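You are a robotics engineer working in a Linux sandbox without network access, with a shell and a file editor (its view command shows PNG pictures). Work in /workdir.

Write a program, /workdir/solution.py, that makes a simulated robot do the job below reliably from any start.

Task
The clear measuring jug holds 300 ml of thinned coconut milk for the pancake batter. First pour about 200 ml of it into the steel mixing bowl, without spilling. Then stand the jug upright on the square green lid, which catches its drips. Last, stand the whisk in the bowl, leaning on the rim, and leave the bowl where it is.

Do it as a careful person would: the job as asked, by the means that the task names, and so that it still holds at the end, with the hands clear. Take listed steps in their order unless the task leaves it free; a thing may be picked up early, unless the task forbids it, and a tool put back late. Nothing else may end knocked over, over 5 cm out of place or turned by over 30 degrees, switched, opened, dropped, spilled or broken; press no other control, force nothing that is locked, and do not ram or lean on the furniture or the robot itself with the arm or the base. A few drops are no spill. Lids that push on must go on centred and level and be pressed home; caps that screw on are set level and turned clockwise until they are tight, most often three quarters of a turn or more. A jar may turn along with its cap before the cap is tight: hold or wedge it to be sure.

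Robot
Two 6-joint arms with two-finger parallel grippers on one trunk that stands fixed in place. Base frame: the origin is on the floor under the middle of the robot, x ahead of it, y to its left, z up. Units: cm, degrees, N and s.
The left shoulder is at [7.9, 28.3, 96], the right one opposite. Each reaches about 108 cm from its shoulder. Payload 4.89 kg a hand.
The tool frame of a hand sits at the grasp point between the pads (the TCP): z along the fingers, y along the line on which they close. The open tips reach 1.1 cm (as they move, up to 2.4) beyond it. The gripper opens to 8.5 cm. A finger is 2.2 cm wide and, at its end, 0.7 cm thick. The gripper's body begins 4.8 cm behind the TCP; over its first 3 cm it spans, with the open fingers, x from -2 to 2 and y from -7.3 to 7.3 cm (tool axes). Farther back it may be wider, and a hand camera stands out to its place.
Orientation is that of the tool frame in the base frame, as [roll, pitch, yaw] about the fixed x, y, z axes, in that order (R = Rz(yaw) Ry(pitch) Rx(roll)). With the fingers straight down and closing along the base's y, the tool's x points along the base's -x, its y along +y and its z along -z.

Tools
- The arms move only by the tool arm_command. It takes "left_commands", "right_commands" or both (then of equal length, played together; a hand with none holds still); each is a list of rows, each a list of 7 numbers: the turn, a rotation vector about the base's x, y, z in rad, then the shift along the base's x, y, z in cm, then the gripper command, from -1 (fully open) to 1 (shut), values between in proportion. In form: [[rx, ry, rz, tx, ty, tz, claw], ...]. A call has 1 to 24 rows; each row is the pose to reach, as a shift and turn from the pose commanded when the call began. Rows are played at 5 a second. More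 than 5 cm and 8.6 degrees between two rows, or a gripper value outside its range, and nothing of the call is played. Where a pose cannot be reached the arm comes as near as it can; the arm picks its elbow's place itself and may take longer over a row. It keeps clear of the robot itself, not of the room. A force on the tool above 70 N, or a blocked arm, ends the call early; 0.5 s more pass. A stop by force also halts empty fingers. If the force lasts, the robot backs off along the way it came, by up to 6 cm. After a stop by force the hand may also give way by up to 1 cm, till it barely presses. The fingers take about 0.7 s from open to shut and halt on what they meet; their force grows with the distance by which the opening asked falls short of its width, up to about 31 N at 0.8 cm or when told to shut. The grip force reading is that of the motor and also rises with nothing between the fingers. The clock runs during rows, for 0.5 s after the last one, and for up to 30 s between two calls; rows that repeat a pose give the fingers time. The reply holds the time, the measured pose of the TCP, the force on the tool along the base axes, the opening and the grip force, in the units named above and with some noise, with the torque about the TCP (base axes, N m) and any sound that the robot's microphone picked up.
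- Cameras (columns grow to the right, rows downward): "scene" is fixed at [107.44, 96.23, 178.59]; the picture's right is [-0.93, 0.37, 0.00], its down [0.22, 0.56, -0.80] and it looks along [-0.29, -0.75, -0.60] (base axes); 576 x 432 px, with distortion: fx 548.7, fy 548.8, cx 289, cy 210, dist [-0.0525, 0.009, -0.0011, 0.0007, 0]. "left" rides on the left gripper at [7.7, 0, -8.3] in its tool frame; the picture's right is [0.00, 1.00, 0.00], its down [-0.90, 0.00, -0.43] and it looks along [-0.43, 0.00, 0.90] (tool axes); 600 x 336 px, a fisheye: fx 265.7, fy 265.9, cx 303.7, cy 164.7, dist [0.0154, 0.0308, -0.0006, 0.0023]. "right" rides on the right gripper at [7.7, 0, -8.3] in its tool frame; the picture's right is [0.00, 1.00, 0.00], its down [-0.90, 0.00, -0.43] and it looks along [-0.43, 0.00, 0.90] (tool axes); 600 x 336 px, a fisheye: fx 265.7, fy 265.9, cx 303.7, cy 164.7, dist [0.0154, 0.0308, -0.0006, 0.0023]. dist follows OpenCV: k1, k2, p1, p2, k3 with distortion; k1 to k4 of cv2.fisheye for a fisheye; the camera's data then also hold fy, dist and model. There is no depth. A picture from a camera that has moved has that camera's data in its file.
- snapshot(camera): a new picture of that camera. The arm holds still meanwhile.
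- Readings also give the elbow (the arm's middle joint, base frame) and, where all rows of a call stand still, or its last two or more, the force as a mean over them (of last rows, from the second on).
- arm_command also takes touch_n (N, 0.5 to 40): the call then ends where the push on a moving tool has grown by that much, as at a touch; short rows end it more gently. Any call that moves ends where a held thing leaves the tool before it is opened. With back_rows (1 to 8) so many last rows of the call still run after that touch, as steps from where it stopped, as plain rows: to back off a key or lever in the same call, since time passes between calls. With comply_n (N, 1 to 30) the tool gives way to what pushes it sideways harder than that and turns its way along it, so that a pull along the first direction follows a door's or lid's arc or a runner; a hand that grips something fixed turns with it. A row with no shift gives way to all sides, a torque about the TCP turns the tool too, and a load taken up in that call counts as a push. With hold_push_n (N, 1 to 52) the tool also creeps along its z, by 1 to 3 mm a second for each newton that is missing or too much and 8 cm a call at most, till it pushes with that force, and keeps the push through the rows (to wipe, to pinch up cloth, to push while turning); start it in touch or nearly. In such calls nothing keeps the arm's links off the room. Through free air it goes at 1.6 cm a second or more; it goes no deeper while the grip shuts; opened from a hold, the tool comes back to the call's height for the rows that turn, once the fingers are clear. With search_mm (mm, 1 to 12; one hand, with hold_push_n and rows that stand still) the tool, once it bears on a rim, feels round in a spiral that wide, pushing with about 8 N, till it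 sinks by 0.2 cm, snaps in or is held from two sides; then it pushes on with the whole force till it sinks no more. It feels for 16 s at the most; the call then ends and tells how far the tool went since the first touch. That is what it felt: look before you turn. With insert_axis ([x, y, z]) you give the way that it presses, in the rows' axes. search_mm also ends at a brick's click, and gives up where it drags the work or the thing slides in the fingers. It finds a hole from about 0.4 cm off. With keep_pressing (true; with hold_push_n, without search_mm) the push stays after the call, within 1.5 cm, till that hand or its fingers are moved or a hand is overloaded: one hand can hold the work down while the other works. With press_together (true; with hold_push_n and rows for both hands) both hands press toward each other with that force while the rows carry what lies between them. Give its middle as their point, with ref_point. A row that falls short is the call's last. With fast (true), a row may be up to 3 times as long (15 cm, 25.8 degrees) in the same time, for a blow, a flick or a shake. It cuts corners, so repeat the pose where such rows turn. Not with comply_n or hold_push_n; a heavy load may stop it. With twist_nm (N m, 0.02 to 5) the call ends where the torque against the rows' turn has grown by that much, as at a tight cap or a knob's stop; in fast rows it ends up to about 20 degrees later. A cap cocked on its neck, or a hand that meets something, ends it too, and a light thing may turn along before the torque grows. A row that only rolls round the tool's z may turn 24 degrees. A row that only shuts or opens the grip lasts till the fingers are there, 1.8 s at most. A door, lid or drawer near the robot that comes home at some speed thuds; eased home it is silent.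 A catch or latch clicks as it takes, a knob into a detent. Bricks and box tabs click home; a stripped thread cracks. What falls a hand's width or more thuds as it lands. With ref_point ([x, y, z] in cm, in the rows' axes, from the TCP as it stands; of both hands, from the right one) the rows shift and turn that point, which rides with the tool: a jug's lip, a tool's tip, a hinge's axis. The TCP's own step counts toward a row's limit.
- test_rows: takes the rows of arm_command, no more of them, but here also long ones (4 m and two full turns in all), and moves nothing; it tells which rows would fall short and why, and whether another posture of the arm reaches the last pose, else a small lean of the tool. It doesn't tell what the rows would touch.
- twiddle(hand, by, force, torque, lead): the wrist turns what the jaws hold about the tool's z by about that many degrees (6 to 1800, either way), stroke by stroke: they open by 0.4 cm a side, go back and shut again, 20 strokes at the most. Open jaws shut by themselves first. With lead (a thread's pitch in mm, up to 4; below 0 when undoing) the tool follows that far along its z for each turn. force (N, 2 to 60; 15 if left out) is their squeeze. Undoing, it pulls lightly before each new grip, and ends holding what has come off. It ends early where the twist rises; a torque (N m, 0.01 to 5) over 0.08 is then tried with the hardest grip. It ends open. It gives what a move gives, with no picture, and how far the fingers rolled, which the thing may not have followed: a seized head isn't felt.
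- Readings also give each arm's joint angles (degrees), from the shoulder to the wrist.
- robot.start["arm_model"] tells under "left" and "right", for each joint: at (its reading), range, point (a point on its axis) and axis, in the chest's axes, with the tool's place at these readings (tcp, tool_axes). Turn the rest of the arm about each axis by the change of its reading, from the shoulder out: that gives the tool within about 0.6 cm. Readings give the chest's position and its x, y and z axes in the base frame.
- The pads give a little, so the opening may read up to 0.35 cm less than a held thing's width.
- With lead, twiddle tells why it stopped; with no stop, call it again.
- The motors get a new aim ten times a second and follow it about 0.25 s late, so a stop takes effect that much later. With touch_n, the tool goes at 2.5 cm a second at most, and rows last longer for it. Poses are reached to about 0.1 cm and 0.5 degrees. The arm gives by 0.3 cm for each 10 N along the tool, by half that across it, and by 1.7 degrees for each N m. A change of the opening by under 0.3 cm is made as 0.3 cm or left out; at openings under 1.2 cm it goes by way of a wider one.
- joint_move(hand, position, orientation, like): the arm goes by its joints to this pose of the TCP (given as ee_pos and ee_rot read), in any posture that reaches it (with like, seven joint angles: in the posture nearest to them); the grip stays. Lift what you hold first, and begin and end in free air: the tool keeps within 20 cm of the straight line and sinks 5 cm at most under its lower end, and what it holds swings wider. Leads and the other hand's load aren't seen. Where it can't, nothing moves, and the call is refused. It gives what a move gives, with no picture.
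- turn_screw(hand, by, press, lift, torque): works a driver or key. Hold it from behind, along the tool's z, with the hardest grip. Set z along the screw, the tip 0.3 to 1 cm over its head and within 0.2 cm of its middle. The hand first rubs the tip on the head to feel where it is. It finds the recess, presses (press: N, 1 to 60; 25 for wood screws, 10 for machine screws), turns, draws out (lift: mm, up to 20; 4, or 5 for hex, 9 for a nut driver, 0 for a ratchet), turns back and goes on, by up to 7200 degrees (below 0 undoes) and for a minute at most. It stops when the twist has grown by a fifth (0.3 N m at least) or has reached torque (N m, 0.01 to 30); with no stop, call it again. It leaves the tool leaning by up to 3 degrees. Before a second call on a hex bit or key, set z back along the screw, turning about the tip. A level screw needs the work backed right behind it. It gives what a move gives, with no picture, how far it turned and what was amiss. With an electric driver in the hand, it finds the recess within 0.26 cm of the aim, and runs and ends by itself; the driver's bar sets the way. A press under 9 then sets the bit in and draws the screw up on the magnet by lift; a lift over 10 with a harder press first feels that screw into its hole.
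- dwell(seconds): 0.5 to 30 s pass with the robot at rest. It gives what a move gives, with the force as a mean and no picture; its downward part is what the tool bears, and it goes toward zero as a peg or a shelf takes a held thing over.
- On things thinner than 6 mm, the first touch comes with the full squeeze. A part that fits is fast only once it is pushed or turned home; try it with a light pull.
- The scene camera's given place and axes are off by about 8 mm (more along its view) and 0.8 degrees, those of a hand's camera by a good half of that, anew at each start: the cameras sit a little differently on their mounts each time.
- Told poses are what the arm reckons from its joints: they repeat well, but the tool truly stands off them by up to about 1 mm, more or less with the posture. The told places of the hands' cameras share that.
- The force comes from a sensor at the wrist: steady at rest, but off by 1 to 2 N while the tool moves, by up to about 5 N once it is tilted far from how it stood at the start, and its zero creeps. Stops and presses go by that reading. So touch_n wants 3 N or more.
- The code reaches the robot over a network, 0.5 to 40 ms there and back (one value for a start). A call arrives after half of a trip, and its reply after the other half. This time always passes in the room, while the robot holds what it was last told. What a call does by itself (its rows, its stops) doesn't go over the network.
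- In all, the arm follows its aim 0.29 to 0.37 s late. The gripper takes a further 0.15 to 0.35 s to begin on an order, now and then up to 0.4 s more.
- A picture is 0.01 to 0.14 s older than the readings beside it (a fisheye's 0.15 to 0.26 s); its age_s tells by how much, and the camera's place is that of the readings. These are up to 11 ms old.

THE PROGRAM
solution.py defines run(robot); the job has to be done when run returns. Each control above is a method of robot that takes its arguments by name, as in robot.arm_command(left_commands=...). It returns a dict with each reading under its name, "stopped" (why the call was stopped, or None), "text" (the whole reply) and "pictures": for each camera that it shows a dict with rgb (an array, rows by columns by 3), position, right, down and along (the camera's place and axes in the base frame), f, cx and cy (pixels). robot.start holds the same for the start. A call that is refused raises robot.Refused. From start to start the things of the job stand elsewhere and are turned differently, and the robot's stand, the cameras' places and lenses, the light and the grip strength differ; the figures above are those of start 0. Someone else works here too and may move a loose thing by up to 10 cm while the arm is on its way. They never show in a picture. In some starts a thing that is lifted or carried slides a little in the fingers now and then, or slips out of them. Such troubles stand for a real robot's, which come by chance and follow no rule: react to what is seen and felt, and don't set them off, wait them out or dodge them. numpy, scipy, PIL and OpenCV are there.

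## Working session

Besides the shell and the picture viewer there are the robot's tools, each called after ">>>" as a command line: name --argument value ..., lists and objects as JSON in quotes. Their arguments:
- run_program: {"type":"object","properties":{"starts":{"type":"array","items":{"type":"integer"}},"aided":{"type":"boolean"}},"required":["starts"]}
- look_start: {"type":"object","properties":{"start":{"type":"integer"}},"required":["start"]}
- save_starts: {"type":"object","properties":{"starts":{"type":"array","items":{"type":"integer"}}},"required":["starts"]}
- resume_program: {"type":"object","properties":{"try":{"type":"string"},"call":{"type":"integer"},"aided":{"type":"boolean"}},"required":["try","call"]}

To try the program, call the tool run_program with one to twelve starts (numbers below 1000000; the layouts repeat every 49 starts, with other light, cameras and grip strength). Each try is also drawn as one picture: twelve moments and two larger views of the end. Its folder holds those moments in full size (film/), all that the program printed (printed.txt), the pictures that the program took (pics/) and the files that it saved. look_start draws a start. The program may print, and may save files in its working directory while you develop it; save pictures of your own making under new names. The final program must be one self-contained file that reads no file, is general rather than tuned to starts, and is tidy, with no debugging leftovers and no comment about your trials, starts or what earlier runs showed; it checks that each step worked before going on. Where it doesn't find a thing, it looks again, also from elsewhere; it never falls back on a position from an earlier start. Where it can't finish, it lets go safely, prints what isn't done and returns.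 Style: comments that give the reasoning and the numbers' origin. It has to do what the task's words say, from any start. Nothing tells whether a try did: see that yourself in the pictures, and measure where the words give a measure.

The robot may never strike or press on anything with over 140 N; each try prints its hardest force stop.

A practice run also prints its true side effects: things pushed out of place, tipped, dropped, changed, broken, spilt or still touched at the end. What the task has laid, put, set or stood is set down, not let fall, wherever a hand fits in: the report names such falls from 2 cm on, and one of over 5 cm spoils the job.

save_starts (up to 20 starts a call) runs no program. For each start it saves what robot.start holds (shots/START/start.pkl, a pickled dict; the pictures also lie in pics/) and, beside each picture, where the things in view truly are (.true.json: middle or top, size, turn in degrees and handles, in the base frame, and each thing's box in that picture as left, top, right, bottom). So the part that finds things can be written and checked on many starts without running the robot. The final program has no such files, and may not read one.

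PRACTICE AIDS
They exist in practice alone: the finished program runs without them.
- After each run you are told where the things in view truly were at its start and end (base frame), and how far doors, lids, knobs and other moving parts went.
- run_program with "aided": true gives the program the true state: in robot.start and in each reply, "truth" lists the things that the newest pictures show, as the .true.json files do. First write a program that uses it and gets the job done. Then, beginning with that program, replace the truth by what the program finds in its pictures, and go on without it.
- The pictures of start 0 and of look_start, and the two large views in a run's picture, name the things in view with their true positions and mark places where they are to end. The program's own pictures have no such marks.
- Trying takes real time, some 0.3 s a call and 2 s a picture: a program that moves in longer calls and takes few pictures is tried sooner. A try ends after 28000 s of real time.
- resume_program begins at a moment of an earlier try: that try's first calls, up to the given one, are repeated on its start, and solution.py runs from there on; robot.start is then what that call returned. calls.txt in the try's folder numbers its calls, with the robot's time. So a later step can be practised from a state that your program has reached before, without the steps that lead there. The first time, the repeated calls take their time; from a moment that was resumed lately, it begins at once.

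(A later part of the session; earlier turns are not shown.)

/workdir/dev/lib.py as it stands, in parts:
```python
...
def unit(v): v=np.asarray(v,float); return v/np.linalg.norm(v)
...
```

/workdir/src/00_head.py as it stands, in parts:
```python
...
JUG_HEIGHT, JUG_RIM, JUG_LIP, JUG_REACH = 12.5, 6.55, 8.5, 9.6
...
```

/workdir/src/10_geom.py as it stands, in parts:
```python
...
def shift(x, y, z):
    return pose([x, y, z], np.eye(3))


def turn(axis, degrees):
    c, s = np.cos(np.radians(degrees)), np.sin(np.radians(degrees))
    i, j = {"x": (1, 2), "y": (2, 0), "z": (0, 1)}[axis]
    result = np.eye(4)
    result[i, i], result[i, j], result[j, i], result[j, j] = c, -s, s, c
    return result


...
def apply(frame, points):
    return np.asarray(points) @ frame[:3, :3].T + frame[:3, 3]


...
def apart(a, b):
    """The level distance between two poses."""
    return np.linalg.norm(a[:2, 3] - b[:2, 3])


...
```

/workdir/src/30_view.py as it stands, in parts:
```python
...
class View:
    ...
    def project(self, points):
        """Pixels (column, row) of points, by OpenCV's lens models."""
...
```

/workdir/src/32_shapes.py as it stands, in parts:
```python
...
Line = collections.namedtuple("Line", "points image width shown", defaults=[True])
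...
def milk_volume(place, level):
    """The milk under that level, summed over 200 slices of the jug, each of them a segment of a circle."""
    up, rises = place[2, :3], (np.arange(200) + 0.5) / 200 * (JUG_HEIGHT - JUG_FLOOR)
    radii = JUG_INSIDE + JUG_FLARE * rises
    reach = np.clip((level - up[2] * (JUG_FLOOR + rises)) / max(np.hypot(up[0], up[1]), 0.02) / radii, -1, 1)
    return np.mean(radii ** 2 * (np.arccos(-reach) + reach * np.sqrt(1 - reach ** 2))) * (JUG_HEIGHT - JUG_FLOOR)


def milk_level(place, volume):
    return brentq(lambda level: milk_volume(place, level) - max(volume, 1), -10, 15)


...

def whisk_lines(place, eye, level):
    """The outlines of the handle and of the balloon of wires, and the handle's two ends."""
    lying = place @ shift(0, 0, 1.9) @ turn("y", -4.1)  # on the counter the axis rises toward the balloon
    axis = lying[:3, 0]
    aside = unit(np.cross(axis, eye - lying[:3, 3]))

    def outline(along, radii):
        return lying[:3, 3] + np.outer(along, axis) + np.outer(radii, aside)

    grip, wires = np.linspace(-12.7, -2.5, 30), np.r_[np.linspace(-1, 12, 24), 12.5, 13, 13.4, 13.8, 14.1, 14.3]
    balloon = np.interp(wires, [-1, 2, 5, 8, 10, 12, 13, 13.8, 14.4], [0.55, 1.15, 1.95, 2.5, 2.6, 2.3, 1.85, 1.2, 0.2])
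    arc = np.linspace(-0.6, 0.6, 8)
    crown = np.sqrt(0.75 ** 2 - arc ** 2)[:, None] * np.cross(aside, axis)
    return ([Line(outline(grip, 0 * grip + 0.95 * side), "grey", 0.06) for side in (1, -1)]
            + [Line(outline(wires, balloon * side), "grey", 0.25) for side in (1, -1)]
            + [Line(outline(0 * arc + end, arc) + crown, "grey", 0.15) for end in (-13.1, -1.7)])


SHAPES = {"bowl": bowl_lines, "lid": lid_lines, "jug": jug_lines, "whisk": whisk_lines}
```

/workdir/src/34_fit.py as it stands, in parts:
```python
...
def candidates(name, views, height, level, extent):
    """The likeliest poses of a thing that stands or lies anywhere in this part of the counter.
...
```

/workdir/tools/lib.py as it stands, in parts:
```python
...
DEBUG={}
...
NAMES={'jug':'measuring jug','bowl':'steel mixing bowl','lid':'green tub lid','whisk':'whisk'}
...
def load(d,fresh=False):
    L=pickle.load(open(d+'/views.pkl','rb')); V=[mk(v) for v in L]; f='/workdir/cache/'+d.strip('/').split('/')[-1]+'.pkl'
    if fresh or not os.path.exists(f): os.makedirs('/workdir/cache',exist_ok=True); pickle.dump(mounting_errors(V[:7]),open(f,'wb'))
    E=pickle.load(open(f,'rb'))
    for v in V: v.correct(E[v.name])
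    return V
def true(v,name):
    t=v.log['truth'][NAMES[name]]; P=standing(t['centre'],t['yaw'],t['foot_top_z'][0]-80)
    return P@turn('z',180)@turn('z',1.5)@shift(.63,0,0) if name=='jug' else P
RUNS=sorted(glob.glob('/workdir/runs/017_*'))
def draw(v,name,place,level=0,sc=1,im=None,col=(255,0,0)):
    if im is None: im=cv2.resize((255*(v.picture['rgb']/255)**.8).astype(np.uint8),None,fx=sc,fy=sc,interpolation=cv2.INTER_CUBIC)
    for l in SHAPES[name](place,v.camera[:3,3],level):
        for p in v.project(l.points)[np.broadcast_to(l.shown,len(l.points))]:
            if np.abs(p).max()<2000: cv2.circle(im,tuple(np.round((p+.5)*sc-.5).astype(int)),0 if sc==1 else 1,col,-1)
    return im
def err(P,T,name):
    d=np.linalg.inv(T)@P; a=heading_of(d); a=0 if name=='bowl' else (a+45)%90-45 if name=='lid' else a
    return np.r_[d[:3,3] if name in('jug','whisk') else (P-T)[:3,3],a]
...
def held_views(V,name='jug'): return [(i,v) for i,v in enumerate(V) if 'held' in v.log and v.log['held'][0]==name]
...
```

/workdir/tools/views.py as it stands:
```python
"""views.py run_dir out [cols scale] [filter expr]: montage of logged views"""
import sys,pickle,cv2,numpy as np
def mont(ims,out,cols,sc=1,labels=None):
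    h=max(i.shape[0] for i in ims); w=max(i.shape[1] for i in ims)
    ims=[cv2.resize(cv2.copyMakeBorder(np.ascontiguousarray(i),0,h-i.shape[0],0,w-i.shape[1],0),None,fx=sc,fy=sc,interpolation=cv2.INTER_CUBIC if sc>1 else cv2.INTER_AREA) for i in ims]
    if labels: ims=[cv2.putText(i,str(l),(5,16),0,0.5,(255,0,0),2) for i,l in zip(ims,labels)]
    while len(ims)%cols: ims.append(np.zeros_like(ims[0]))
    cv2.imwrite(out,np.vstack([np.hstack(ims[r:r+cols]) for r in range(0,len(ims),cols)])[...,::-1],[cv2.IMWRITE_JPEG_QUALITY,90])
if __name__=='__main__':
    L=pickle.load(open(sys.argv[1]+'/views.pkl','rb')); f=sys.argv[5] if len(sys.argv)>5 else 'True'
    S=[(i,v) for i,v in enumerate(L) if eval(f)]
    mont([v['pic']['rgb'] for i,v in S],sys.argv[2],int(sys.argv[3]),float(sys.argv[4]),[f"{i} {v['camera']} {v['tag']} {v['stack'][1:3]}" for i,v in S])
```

View /workdir/v/w1.jpg

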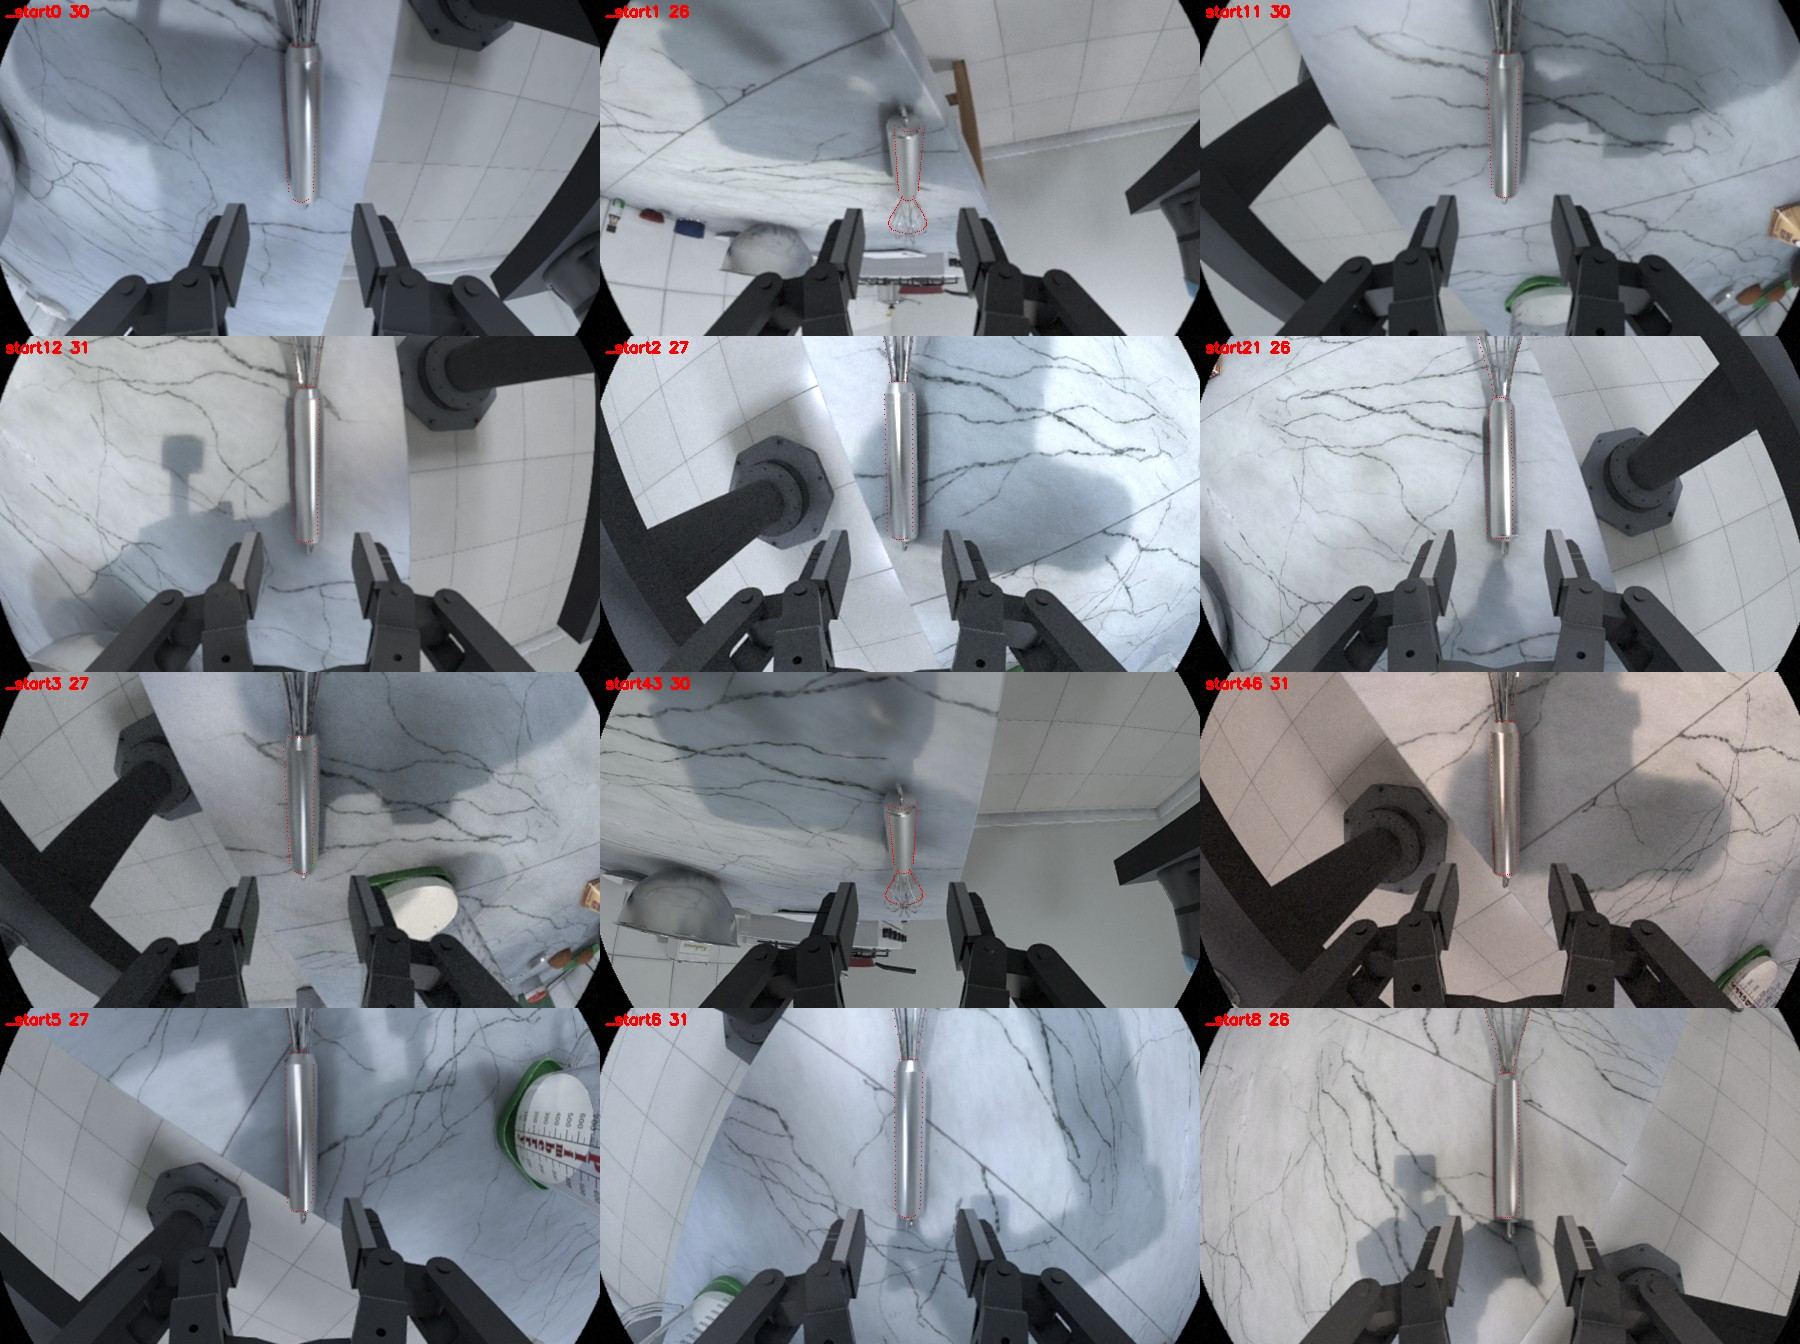

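```bash
cd /workdir && python - <<'E'
import re
s=open('src/32_shapes.py').read()
a=s.index('def whisk_lines'); b=s.index('SHAPES =')
s=s[:a]+'''def whisk_lines(place, eye, level):
    """The whisk is all streaks: the sheen along its steel handle and the wires. Only the handle's ends run across."""
    lying = place @ shift(0, 0, 1.9) @ turn("y", -4.1)  # on the counter the axis rises toward the balloon
    axis = lying[:3, 0]
    aside = unit(np.cross(axis, eye - lying[:3, 3]))

    def outline(along, radii):
        return lying[:3, 3] + np.outer(along, axis) + np.outer(radii, aside)

    grip, wires = np.linspace(-12.7, -2.5, 16), np.r_[np.linspace(-1, 12, 14), 12.5, 13, 13.4, 13.8, 14.1, 14.3]
    balloon = np.interp(wires, [-1, 2, 5, 8, 10, 12, 13, 13.8, 14.4], [0.55, 1.15, 1.95, 2.5, 2.6, 2.3, 1.85, 1.2, 0.2])
    arc = np.linspace(-0.6, 0.6, 8)
    crown = np.sqrt(0.75 ** 2 - arc ** 2)[:, None] * np.cross(aside, axis)
    return ([Line(outline(grip, 0 * grip + side), "grey", 0.2) for side in (-0.8, -0.27, 0.27, 0.8)]
            + [Line(outline(wires, balloon * side), "grey", 0.25) for side in (-0.95, -0.5, 0.5, 0.95)]
            + [Line(outline(0 * arc + end, arc) + crown, "grey", 0.15) for end in (-13.1, -1.7)])


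'''+s[b:]
open('src/32_shapes.py','w').write(s)
E
cat > /tmp/a.py <<'E'
exec(open('/workdir/tools/lib.py').read())
import pickle
S=pickle.load(open('/workdir/shots/0/start.pkl','rb')); print([k for k in S]); print(S.get('text','')[:300])
for d in RUNS+sorted(glob.glob('/workdir/runs/018*')):
    V=load(d)
    mv={n:max(apart(true(v,n),true(V[6],n)) for v in V[:8] if NAMES[n] in v.log['truth']) for n in NAMES}
    T=true(V[6],'whisk'); t0=time.time()
    C=candidates('whisk',V[:7],0,0,WORKTOP)
    F=[fit('whisk',V[:7],c,0,[.8,.6,0,0,0,4,0]) for c in C]
    print(d[-8:],max(mv.values()).round(1),DEBUG['coarse'],err(C[0],T,'whisk'),err(F[0].place,T,'whisk'),np.array([f.score for f in F]),[f.seen for f in F],np.array([apart(c,T) for c in C]).round(),round(time.time()-t0,1))
E
python /tmp/a.py
```

```text
['stopped', 'text', 'time', 'left_ee_pos', 'left_ee_rot', 'left_wrist_force', 'left_ft_torque', 'left_gripper_width', 'left_grip_force', 'left_joint angles', 'left_elbow', 'right_ee_pos', 'right_ee_rot', 'right_wrist_force', 'right_ft_torque', 'right_gripper_width', 'right_grip_force', 'right_joint angles', 'right_elbow', 'chest position', 'chest axes', 'pictures', 'arm_model']
time: 0.0
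left_ee_pos: [53.17, 34.96, 115.95]
left_ee_rot: [-179.9, -0.1, 179.9]
left_wrist_force: [0.0, 0.0, 0.0]
left_ft_torque: [0.0, 0.0, 0.0]
left_gripper_width: 8.52
left_grip_force: 0.1
left_joint angles: [-7.9, -4.5, 0.0, 91.9, 87.3, 89.9, -8.0]
left_elbow: [2.78, 40.81, 138.38]
right_ee_pos
7_start0 0.0 [128.57  99.63  83.51] [ 0.19 -0.21  0.    2.  ] [ 0.08 -0.16  0.    0.7 ] [0.48 0.28 0.2 ] [754, 802, 904] [ 0.  1. 14.] 4.2
7_start1 0.0 [135.06  93.47  91.02] [-0.09 -0.04  0.    3.  ] [-0.11 -0.04  0.    0.63] [0.47 0.24 0.26] [795, 793, 814] [0. 2. 4.] 3.1
_start11 0.0 [126.94  86.54  86.39] [ 0.15 -0.17  0.   -1.  ] [ 0.01 -0.15  0.    1.2 ] [0.42 0.2  0.26] [772, 803, 752] [ 0. 55.  3.] 3.0
_start12 0.0 [131.15  96.99  93.54] [-0.09 -0.11  0.    3.  ] [ 0.   -0.21  0.   -0.44] [0.49 0.3  0.28] [776, 816, 738] [0. 2. 1.] 3.7
7_start2 0.0 [132.47  98.66  85.96] [-0.2   0.25  0.    0.  ] [-0.12  0.14  0.    0.86] [0.46 0.24 0.67] [777, 752, 482] [ 0.  1. 56.] 3.2
_start21 0.0 [125.19  97.07  92.45] [ 0.36 -0.22  0.   -1.  ] [ 0.1  -0.19  0.   -0.66] [0.46 0.65 0.61] [796, 647, 660] [ 0. 61. 63.] 3.6
7_start3 0.0 [136.23  94.2   93.95] [-0.08  0.29  0.   -0.  ] [ 0.01 -0.    0.    1.22] [0.48 0.25 0.32] [800, 800, 745] [0. 2. 3.] 3.6
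_start43 0.0 [130.75  93.44  92.24] [-0.04 -0.51  0.    2.  ] [ 0.14 -0.06  0.    0.18] [0.5  0.25 0.26] [800, 792, 800] [1. 3. 1.] 3.7
_start46 0.0 [123.31  84.74  81.82] [-0.54 -0.28  0.    2.  ] [-0.36  0.03  0.    0.77] [0.47 0.23 0.69] [800, 834, 453] [ 1.  1. 63.] 4.1
7_start5 0.0 [122.78  96.03  89.18] [-0.28 -0.06  0.    2.  ] [-0.08 -0.25  0.    0.91] [0.44 0.67 0.65] [901, 646, 610] [ 0. 72. 73.] 3.5
7_start6 0.0 [111.65  91.55  89.06] [-0.04 -0.22  0.    3.  ] [-0.04 -0.06  0.    0.92] [0.43 0.21 0.24] [728, 883, 765] [ 0. 11.  2.] 3.7
7_start8 0.0 [117.41  91.97  91.6 ] [-0.19 -0.47  0.    2.  ] [-0.15 -0.11  0.    0.87] [0.41 0.24 0.22] [766, 781, 909] [ 1.  3. 15.] 3.6
_start20 0.0 [130.81  94.22  93.58] [-0.15 -0.16  0.    3.  ] [-0.1  -0.33  0.    1.94] [0.51 0.31 0.24] [800, 800, 800] [0. 4. 2.] 3.6
_start25 0.0 [127.25  94.62  92.3 ] [-0.4 -0.3  0.  -1. ] [-0.17 -0.24  0.   -0.38] [0.47 0.25 0.61] [727, 744, 628] [ 1.  2. 69.] 3.9
_start34 0.0 [133.53 101.7   87.65] [-0.37 -0.33  0.   -0.  ] [-0.05 -0.21  0.   -0.51] [0.52 0.29 0.24] [823, 815, 748] [ 1.  0. 56.] 4.0
8_start4 0.0 [131.34 103.21  89.26] [-0.2 -0.3  0.   2. ] [-0.12 -0.14  0.    1.68] [0.5  0.29 0.34] [788, 782, 801] [ 0.  1. 16.] 3.8
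_start44 0.0 [120.9  95.3  91.5] [ 0.01 -0.1   0.    1.  ] [-0.01 -0.3   0.   -1.36] [0.46 0.72 0.27] [819, 606, 834] [ 0. 50.  1.] 4.0
8_start7 0.0 [113.85  98.3   90.35] [-0.22  0.01  0.    1.  ] [-0.16 -0.22  0.    1.58] [0.44 0.3  0.28] [738, 747, 751] [0. 2. 2.] 3.8
```

```bash
cd /workdir && grep -H "held whisk\|TROUBLE" runs/017_*/printed.txt | sed 's/runs.017_//; s/.printed.txt//'; cat > /tmp/a.py <<'E'
exec(open('/workdir/tools/lib.py').read())
for t in range(48,78,2):
    P=turn('y',t); print(t, round(milk_volume(P,apply(P,[JUG_LIP,0,JUG_HEIGHT])[2])), round(milk_volume(P,apply(P,[JUG_RIM,0,JUG_HEIGHT])[2])), round(milk_volume(P,apply(P,[6.2,0,JUG_HEIGHT])[2])))
ims=[];lab=[]
for d in RUNS[:7]:
    V=load(d)
    H=[i for i,v in held_views(V,'whisk')]
    if len(H)<2: continue
    for i in (H[0],H[0]+2,H[1],H[1]+1):
        v=V[i]; g=V[H[0]].log['held'][1] if i==H[0] else V[H[1]].log['held'][1] if i==H[1] else None
        ims.append(draw(v,'whisk',g) if g is not None else v.picture['rgb']); lab.append(f'{d[-7:]} {i}')
mont(ims,'v/w1.jpg',4,.8,lab)
E
python /tmp/a.py
```

```text
start0:held whisk  [ 0.1  0.  -0.1] 0 0 -1 2.04
start0:held whisk  [ 0.2 -0.1 -0.3] 42 40 -1 2.04
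start1:held whisk  [-0.1  0.1  0. ] 0 0 0 2.05
start1:held whisk  [-0.   0.2  0. ] 40 40 0 2.05
start11:held whisk  [-0.1  0.   0. ] 0 0 -1 2.04
start11:held whisk  [-0.1 -0.1 -0.1] 40 40 -1 2.04
start12:held whisk  [ 0.1  0.4 -4. ] 0 0 0 0.0
start12:TROUBLE the left arm stopped: stopped in row 1 (left hand): the held thing left the tool; the commanded pose is now the measured one
start2:held whisk  [-0.1 -0.  -0.1] 0 0 -1 2.05
start2:held whisk  [-0.1 -0.1 -0.1] 40 40 -1 2.05
start21:held whisk  [ 0.1  0.  -0.1] 0 0 -1 2.03
start21:TROUBLE the left arm stopped: stopped in row 7 (left hand): the held thing left the tool; the commanded pose is now the measured one
start3:held whisk  [-0.1  0.  -0.1] 0 0 -1 2.05
start3:held whisk  [-0.1 -0.  -0.1] 40 40 -1 2.05
start43:held whisk  [-0.1 -0.   0. ] 0 0 -1 2.05
start43:TROUBLE the left arm stopped: stopped in row 4 (left hand): the held thing left the tool; the commanded pose is now the measured one
start46:held whisk  [-0.1  0.1 -0.1] 0 0 0 2.04
start46:held whisk  [ 0.1 -0.3 -0.4] 43 40 0 2.04
start5:held whisk  [-0.1  0.1 -0.1] 0 0 -1 2.05
start5:held whisk  [-0.1 -0.1 -0.1] 40 40 -1 2.05
start6:TROUBLE the left arm stopped: stopped in row 4 (left hand): the held thing left the tool; the commanded pose is now the measured one
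start8:held whisk  [ 0.1 -0.  -0.1] 0 0 0 2.05
start8:held whisk  [-0.   0.2 -0.1] 40 40 -1 2.05
48 274 460 497
50 234 417 455
52 196 375 413
54 162 335 373
56 132 297 335
58 104 262 298
60 80 228 264
62 59 196 231
64 41 166 200
66 26 139 171
68 14 113 144
70 6 90 118
72 1 68 95
74 0 49 73
76 0 33 54
```

View /workdir/v/w1.jpg

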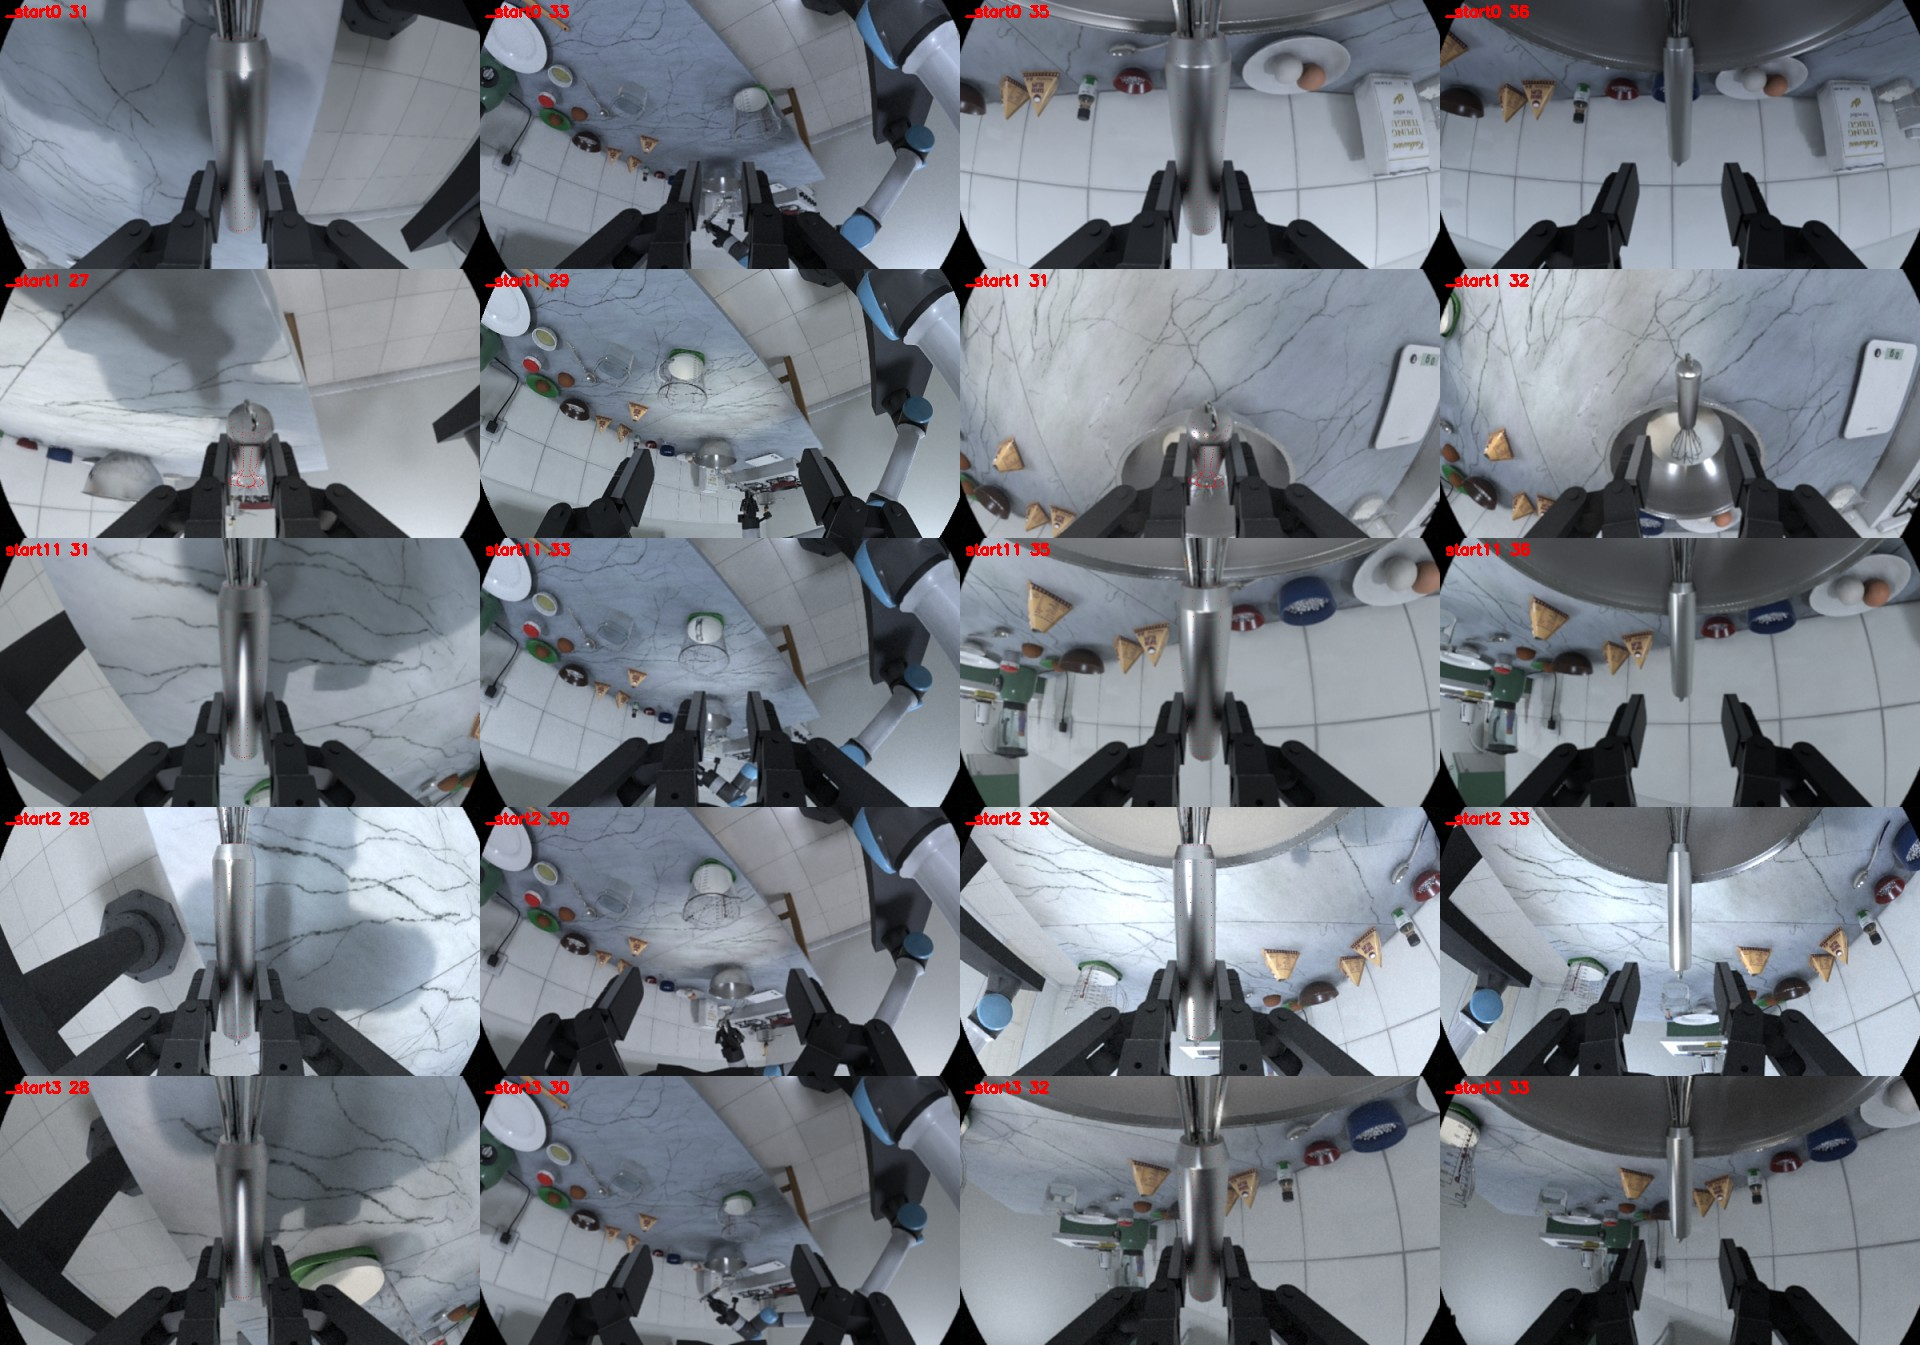

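```bash
cd /workdir && cat > /tmp/a.py <<'E'
exec(open('/workdir/tools/lib.py').read())
SP={"bowl":[.8,.8,0,0,0,0,0],"lid":[.6,.6,0,0,0,6,0],"jug":[.6,.6,0,0,0,5,.3],"whisk":[.8,.6,0,0,0,4,0]}
rng=np.random.default_rng(0)
for d in RUNS[int(sys.argv[1])::2]:
    V=load(d); poured=False
    for i,v in enumerate(V):
        poured|=v.log['tag'].startswith('at')
        if i<7: continue
        names=list(v.log.get('find',[]))
        onlid=names==['jug'] and apart(true(v,'jug'),true(v,'lid'))<2
        if onlid: names.append('lid')
        for n in names:
            W=V[i:i+3] if 'look_from_all_sides' in v.log['stack'] else [v]
            T=true(W[-1],n); lv=milk_level(T,108 if poured else 310)
            f=fit(n,W,T@shift(.3,-.3,0)@turn('z',2),lv,SP[n])
            N=[]
            for k in range(3):
                a=rng.uniform(0,6.28); r=(4,6,9)[k]
                N.append(fit(n,W,shift(r*np.cos(a),r*np.sin(a),0)@T,lv,SP[n]).score)
            print(n+'*'*onlid,d[-7:],i,len(W),err(f.place,T,n),'score %.2f'%f.score,f.seen,'null',np.array(N),flush=True)
E
(python /tmp/a.py 0 > /tmp/o0 & python /tmp/a.py 1 > /tmp/o1; wait); sort /tmp/o0 /tmp/o1
```

```text
Traceback (most recent call last):
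  File "/tmp/a.py", line 20, in <module>
    print(n+'*'*onlid,d[-7:],i,len(W),err(f.place,T,n),'score %.2f'%f.score,f.seen,'null',np.array(N),flush=True)
            ~~~^~~~~~
TypeError: can't multiply sequence by non-int of type 'numpy.bool'
Traceback (most recent call last):
  File "/tmp/a.py", line 20, in <module>
    print(n+'*'*onlid,d[-7:],i,len(W),err(f.place,T,n),'score %.2f'%f.score,f.seen,'null',np.array(N),flush=True)
            ~~~^~~~~~
TypeError: can't multiply sequence by non-int of type 'numpy.bool'
```

```bash
cd /workdir && sed -i "s/'\*'\*onlid/'*'*int(onlid)/" /tmp/a.py && export OMP_NUM_THREADS=1 && (python /tmp/a.py 0 > /tmp/o0 & python /tmp/a.py 1 > /tmp/o1; wait); sort /tmp/o0 /tmp/o1
```

```text
bowl _start0 13 3 [-0.28 -0.08  0.    0.  ] score 0.40 333 null [0.07 0.06 0.04]
bowl _start0 32 3 [-0.28 -0.03  0.    0.  ] score 0.73 254 null [0.63 0.21 0.12]
bowl _start1 28 3 [-0.01 -0.06  0.    0.  ] score 0.56 445 null [ 0.2   0.14 -0.01]
bowl _start1 9 3 [-0.05  0.02  0.    0.  ] score 0.71 429 null [0.25 0.24 0.04]
bowl _start2 29 3 [-0.13  0.09  0.    0.  ] score 0.76 398 null [0.56 0.11 0.1 ]
bowl _start2 9 3 [-0.16  0.08  0.    0.  ] score 0.57 428 null [0.33 0.1  0.06]
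bowl _start3 29 3 [0.06 0.13 0.   0.  ] score 0.63 360 null [0.4  0.05 0.05]
bowl _start3 9 3 [0.02 0.24 0.   0.  ] score 0.67 443 null [0.34 0.17 0.02]
bowl _start5 29 3 [ 0.18 -0.02  0.    0.  ] score 0.69 398 null [0.48 0.21 0.01]
bowl _start5 9 3 [0.1  0.09 0.   0.  ] score 0.74 428 null [0.2  0.12 0.09]
bowl _start6 13 3 [-0.09 -0.01  0.    0.  ] score 0.87 440 null [0.59 0.25 0.11]
bowl _start8 28 3 [-0.17 -0.1   0.    0.  ] score 0.71 428 null [ 0.54 -0.06 -0.02]
bowl _start8 9 3 [-0.23 -0.12  0.    0.  ] score 0.75 428 null [0.47 0.29 0.06]
bowl start11 13 3 [-0.06  0.07  0.    0.  ] score 0.88 448 null [0.58 0.07 0.07]
bowl start11 32 3 [-0.01  0.09  0.    0.  ] score 0.74 268 null [0.28 0.1  0.05]
bowl start12 13 3 [-0.16  0.09  0.    0.  ] score 0.82 360 null [0.39 0.09 0.06]
bowl start21 9 3 [ 0.08 -0.11  0.    0.  ] score 0.71 430 null [0.53 0.14 0.08]
bowl start43 13 3 [ 0.21 -0.13  0.    0.  ] score 0.66 434 null [ 0.44  0.13 -0.01]
bowl start46 13 3 [-0.12 -0.06  0.    0.  ] score 0.61 441 null [0.37 0.12 0.04]
bowl start46 33 3 [-0.3   0.04  0.    0.  ] score 0.78 284 null [0.43 0.1  0.01]
jug _start0 10 1 [-0.02  0.2   0.    7.68] score 0.78 184 null [0.09 0.03 0.08]
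jug _start0 11 1 [0.16 0.11 0.   0.4 ] score 0.76 190 null [0.05 0.01 0.13]
jug _start0 7 1 [0.02 0.13 0.   6.67] score 0.75 178 null [0.09 0.04 0.05]
jug _start1 7 1 [ 0.11 -0.01  0.    1.58] score 0.61 186 null [0.14 0.05 0.1 ]
jug _start2 7 1 [-0.01  0.06  0.    1.04] score 0.64 183 null [0.05 0.07 0.02]
jug _start3 7 1 [0.11 0.26 0.   0.86] score 0.70 186 null [0.05 0.08 0.06]
jug _start5 7 1 [ 0.    0.03  0.   -1.06] score 0.68 180 null [0.04 0.06 0.03]
jug _start6 10 1 [-0.05 -0.03  0.   -8.88] score 0.73 179 null [0.1  0.06 0.06]
jug _start6 11 1 [-0.01  0.06  0.    0.45] score 0.71 185 null [0.17 0.1  0.05]
jug _start6 7 1 [ 0.03 -0.04  0.    4.63] score 0.62 187 null [0.07 0.04 0.09]
jug _start8 7 1 [ 0.   -0.18  0.    5.73] score 0.62 187 null [0.1  0.12 0.09]
jug start11 10 1 [0.1  0.07 0.   1.87] score 0.74 173 null [0.13 0.08 0.02]
jug start11 11 1 [0.13 0.11 0.   1.36] score 0.71 177 null [0.04 0.14 0.1 ]
jug start11 7 1 [ 0.08 -0.01  0.    1.62] score 0.71 173 null [0.03 0.12 0.19]
jug start12 10 1 [ 0.09 -0.08  0.    2.19] score 0.62 184 null [0.08 0.04 0.08]
jug start12 11 1 [-0.06  0.04  0.    1.06] score 0.66 177 null [ 0.03 -0.01  0.03]
jug start12 7 1 [ 0.07  0.1   0.   -0.72] score 0.71 180 null [ 0.07 -0.02  0.11]
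jug start21 7 1 [-0.04 -0.04  0.   -1.6 ] score 0.67 183 null [0.05 0.03 0.02]
jug start43 10 1 [-0.18  0.22  0.    0.31] score 0.68 180 null [0.07 0.09 0.06]
jug start43 11 1 [0.17 0.13 0.   3.82] score 0.67 189 null [0.16 0.08 0.04]
jug start43 7 1 [-0.01  0.1   0.   -2.56] score 0.71 187 null [0.11 0.05 0.04]
jug start46 10 1 [ 0.04 -0.04  0.    0.81] score 0.67 182 null [0.09 0.08 0.08]
jug start46 11 1 [ 0.01  0.04  0.   -1.03] score 0.62 187 null [0.13 0.04 0.03]
jug start46 7 1 [-0.1  -0.15  0.    0.76] score 0.72 191 null [0.14 0.08 0.08]
jug* _start0 29 1 [0.24 0.56 0.   2.5 ] score 0.54 212 null [ 0.12 -0.01  0.14]
jug* _start1 25 1 [ 0.07 -0.04  0.    2.02] score 0.65 187 null [0.07 0.04 0.05]
jug* _start2 25 1 [0.2  0.03 0.   7.39] score 0.60 180 null [0.04 0.07 0.06]
jug* _start3 25 1 [ 0.16 -0.36  0.   13.36] score 0.61 198 null [0.25 0.07 0.03]
jug* _start5 25 1 [-0.05 -0.18  0.    6.04] score 0.62 179 null [0.07 0.06 0.04]
jug* _start6 29 1 [ 0.   -0.11  0.   -1.27] score 0.42 192 null [0.03 0.06 0.06]
jug* _start8 25 1 [ 0.07 -0.14  0.    5.49] score 0.64 185 null [0.01 0.05 0.06]
jug* start11 29 1 [ 0.48 -0.07  0.    2.05] score 0.66 176 null [ 0.04 -0.01  0.07]
jug* start12 29 1 [ 0.12 -0.33  0.    3.86] score 0.49 190 null [0.07 0.07 0.02]
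jug* start21 25 1 [0.02 0.2  0.   8.53] score 0.59 185 null [ 0.01  0.02 -0.03]
jug* start43 29 1 [0.07 0.22 0.   8.87] score 0.46 193 null [0.13 0.03 0.02]
jug* start46 29 1 [ 0.19  0.28  0.   -1.59] score 0.60 188 null [0.14 0.03 0.09]
lid _start0 25 3 [-0.13  0.01  0.    0.61] score 0.96 229 null [0.96 0.08 0.05]
lid _start1 21 3 [0.06 0.03 0.   0.4 ] score 0.95 206 null [ 0.24 -0.02 -0.01]
lid _start2 21 3 [-0.02 -0.04  0.    1.45] score 0.98 209 null [ 0.34 -0.    0.  ]
lid _start3 21 3 [-0.02  0.09  0.    0.14] score 0.91 232 null [0.26 0.24 0.05]
lid _start5 21 3 [0.16 0.06 0.   0.91] score 0.82 210 null [ 0.29  0.08 -0.01]
lid _start6 25 3 [-0.03 -0.03  0.    0.66] score 1.00 213 null [ 0.26 -0.03  0.02]
lid _start8 21 3 [-0.17  0.09  0.    0.57] score 0.92 216 null [0.24 0.07 0.02]
lid start11 25 3 [-0.07  0.17  0.   -0.06] score 0.84 208 null [ 0.24  0.09 -0.01]
lid start12 25 3 [ 0.03 -0.06  0.    0.32] score 0.87 211 null [ 0.19 -0.03 -0.04]
lid start21 21 3 [ 0.04 -0.27  0.    0.15] score 0.86 207 null [0.18 0.11 0.01]
lid start43 25 3 [ 0.05 -0.03  0.    0.09] score 0.82 213 null [ 0.21 -0.    0.01]
lid start46 25 3 [-0.1  -0.16  0.    0.42] score 1.03 163 null [ 0.28  0.09 -0.01]
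lid* _start0 29 1 [-0.1  -0.04  0.    0.48] score 0.19 65 null [0.13 0.   0.02]
lid* _start1 25 1 [-0.13 -0.05  0.   -0.17] score 0.13 65 null [0.04 0.   0.  ]
lid* _start2 25 1 [-0.02  0.1   0.    2.19] score 0.17 64 null [0.   0.01 0.  ]
lid* _start3 25 1 [ 0.08  0.03  0.   -2.38] score 0.10 67 null [0.   0.01 0.  ]
lid* _start5 25 1 [-0.    0.18  0.    0.9 ] score 0.18 63 null [0.1  0.08 0.07]
lid* _start6 29 1 [ 0.02 -0.31  0.    2.14] score 0.03 65 null [-0.    0.01  0.  ]
lid* _start8 25 1 [-0.23  0.18  0.   -2.17] score 0.25 64 null [0.08 0.   0.  ]
lid* start11 29 1 [-0.03  0.03  0.    0.07] score 0.21 64 null [0.06 0.   0.09]
lid* start12 29 1 [-0.1   0.13  0.    1.94] score 0.16 62 null [ 0.   -0.    0.01]
lid* start21 25 1 [-0.18 -0.14  0.    0.21] score 0.15 62 null [-0.  0.  0.]
lid* start43 29 1 [ 0.08  0.12  0.   -1.8 ] score 0.26 64 null [ 0.07 -0.    0.  ]
lid* start46 29 1 [-0.08  0.07  0.   -1.16] score 0.21 63 null [0.02 0.01 0.  ]
whisk _start0 30 1 [-0.08 -0.05  0.    0.22] score 0.51 88 null [0.3  0.28 0.08]
whisk _start1 26 1 [0.58 0.06 0.   3.2 ] score 0.20 160 null [0.17 0.09 0.02]
whisk _start2 27 1 [-0.11 -0.02  0.    6.67] score 0.61 92 null [0.44 0.23 0.02]
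whisk _start3 27 1 [ 0.08 -0.11  0.    2.88] score 0.50 92 null [ 0.32 -0.03 -0.06]
whisk _start5 27 1 [-0.13 -0.21  0.    1.7 ] score 0.55 92 null [0.32 0.07 0.04]
whisk _start6 31 1 [-0.09 -0.15  0.    1.16] score 0.47 96 null [0.42 0.3  0.09]
whisk _start8 26 1 [-0.14 -0.06  0.   -0.94] score 0.56 112 null [0.28 0.3  0.04]
whisk start11 30 1 [-0.03 -0.22  0.    1.8 ] score 0.53 92 null [0.44 0.13 0.18]
whisk start12 31 1 [-0.09 -0.02  0.    0.55] score 0.59 96 null [0.43 0.27 0.13]
whisk start21 26 1 [-0.04 -0.04  0.   -0.29] score 0.58 112 null [ 0.39  0.26 -0.07]
whisk start43 30 1 [ 0.95 -0.17  0.    1.42] score 0.22 160 null [0.05 0.13 0.06]
whisk start46 31 1 [-0.15 -0.1   0.    0.27] score 0.52 96 null [0.34 0.   0.07]
```

```bash
cd /workdir && cat > /tmp/a.py <<'E'
exec(open('/workdir/tools/lib.py').read())
ims=[];lab=[]
for st,i,vol in ((0,7,310),(0,10,310),(6,10,310),(8,7,310),(3,25,108),(21,25,108)):
    V=load(f'/workdir/runs/017_start{st}'); v=V[i]; T=true(v,'jug'); lv=milk_level(T,vol)
    f=fit('jug',[v],T@shift(.3,-.3,0)@turn('z',2),lv,[.6,.6,0,0,0,5,.3]); print(np.array(DEBUG['parts']).T)
    im=draw(v,'jug',f.place,f.level,2); draw(v,'jug',T,lv,2,im,(0,255,0)); ims.append(im[:,150:1050])
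mont(ims,'v/w1.jpg',2,1)
E
python /tmp/a.py
```

```text
[[88.    0.    8.    8.   66.    8.  ]
 [ 0.58  0.    0.16  0.23  1.1   0.92]]
[[93.    0.    8.    8.   64.   11.  ]
 [ 0.53  0.    0.28  0.23  1.19  1.27]]
[[89.    0.    8.    8.   62.   12.  ]
 [ 0.54  0.   -0.11  0.11  1.08  1.26]]
[[78.   20.    8.    8.   58.   15.  ]
 [ 0.36  0.16  0.14  0.37  1.15  0.9 ]]
[[85.   20.    8.    8.   62.   15.  ]
 [ 0.34  0.1  -0.03  0.56  1.15  0.95]]
[[78.   20.    8.    8.   59.   12.  ]
 [ 0.31  0.08  0.07  0.2   1.11  1.3 ]]
```

View /workdir/v/w1.jpg

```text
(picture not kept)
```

```bash
cd /workdir && cat > /tmp/a.py <<'E'
exec(open('/workdir/tools/lib.py').read())
ims=[];lab=[]
A,Z=np.meshgrid(np.radians(np.arange(-180,180,.25)),np.arange(13,0,-.03))
R=5.3+.09*(Z-.4); G=np.stack([R*np.cos(A),R*np.sin(A),Z],-1)
acc=[]
for d in RUNS:
    V=load(d); v=V[7]; T=true(v,'jug')
    f=fit('jug',[v],T,milk_level(T,310),[.3,.3,0,0,0,0,.3])
    im=cv2.remap(v.picture['rgb'],v.project(apply(f.place,G)).astype(np.float32),None,cv2.INTER_CUBIC)
    acc.append(im)
    ims.append(im[:,500:1440]); lab.append(d[-7:])
m=np.median(acc,0).astype(np.uint8)[:,500:1440].copy()
for a in range(-40,180,20): cv2.putText(m,str(a),((a+180)*4-500,420),0,.5,(255,255,0),1); cv2.line(m,((a+180)*4-500,390),((a+180)*4-500,405),(255,255,0))
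for z in range(1,13): cv2.putText(m,'-%d'%z,(0,int((13-z)/.03)+5),0,.5,(255,255,0),1)
mont(ims[:7]+[m],'v/w1.jpg',2,1,lab[:7]+['median'])
E
python /tmp/a.py
```

```text
(no output)
```

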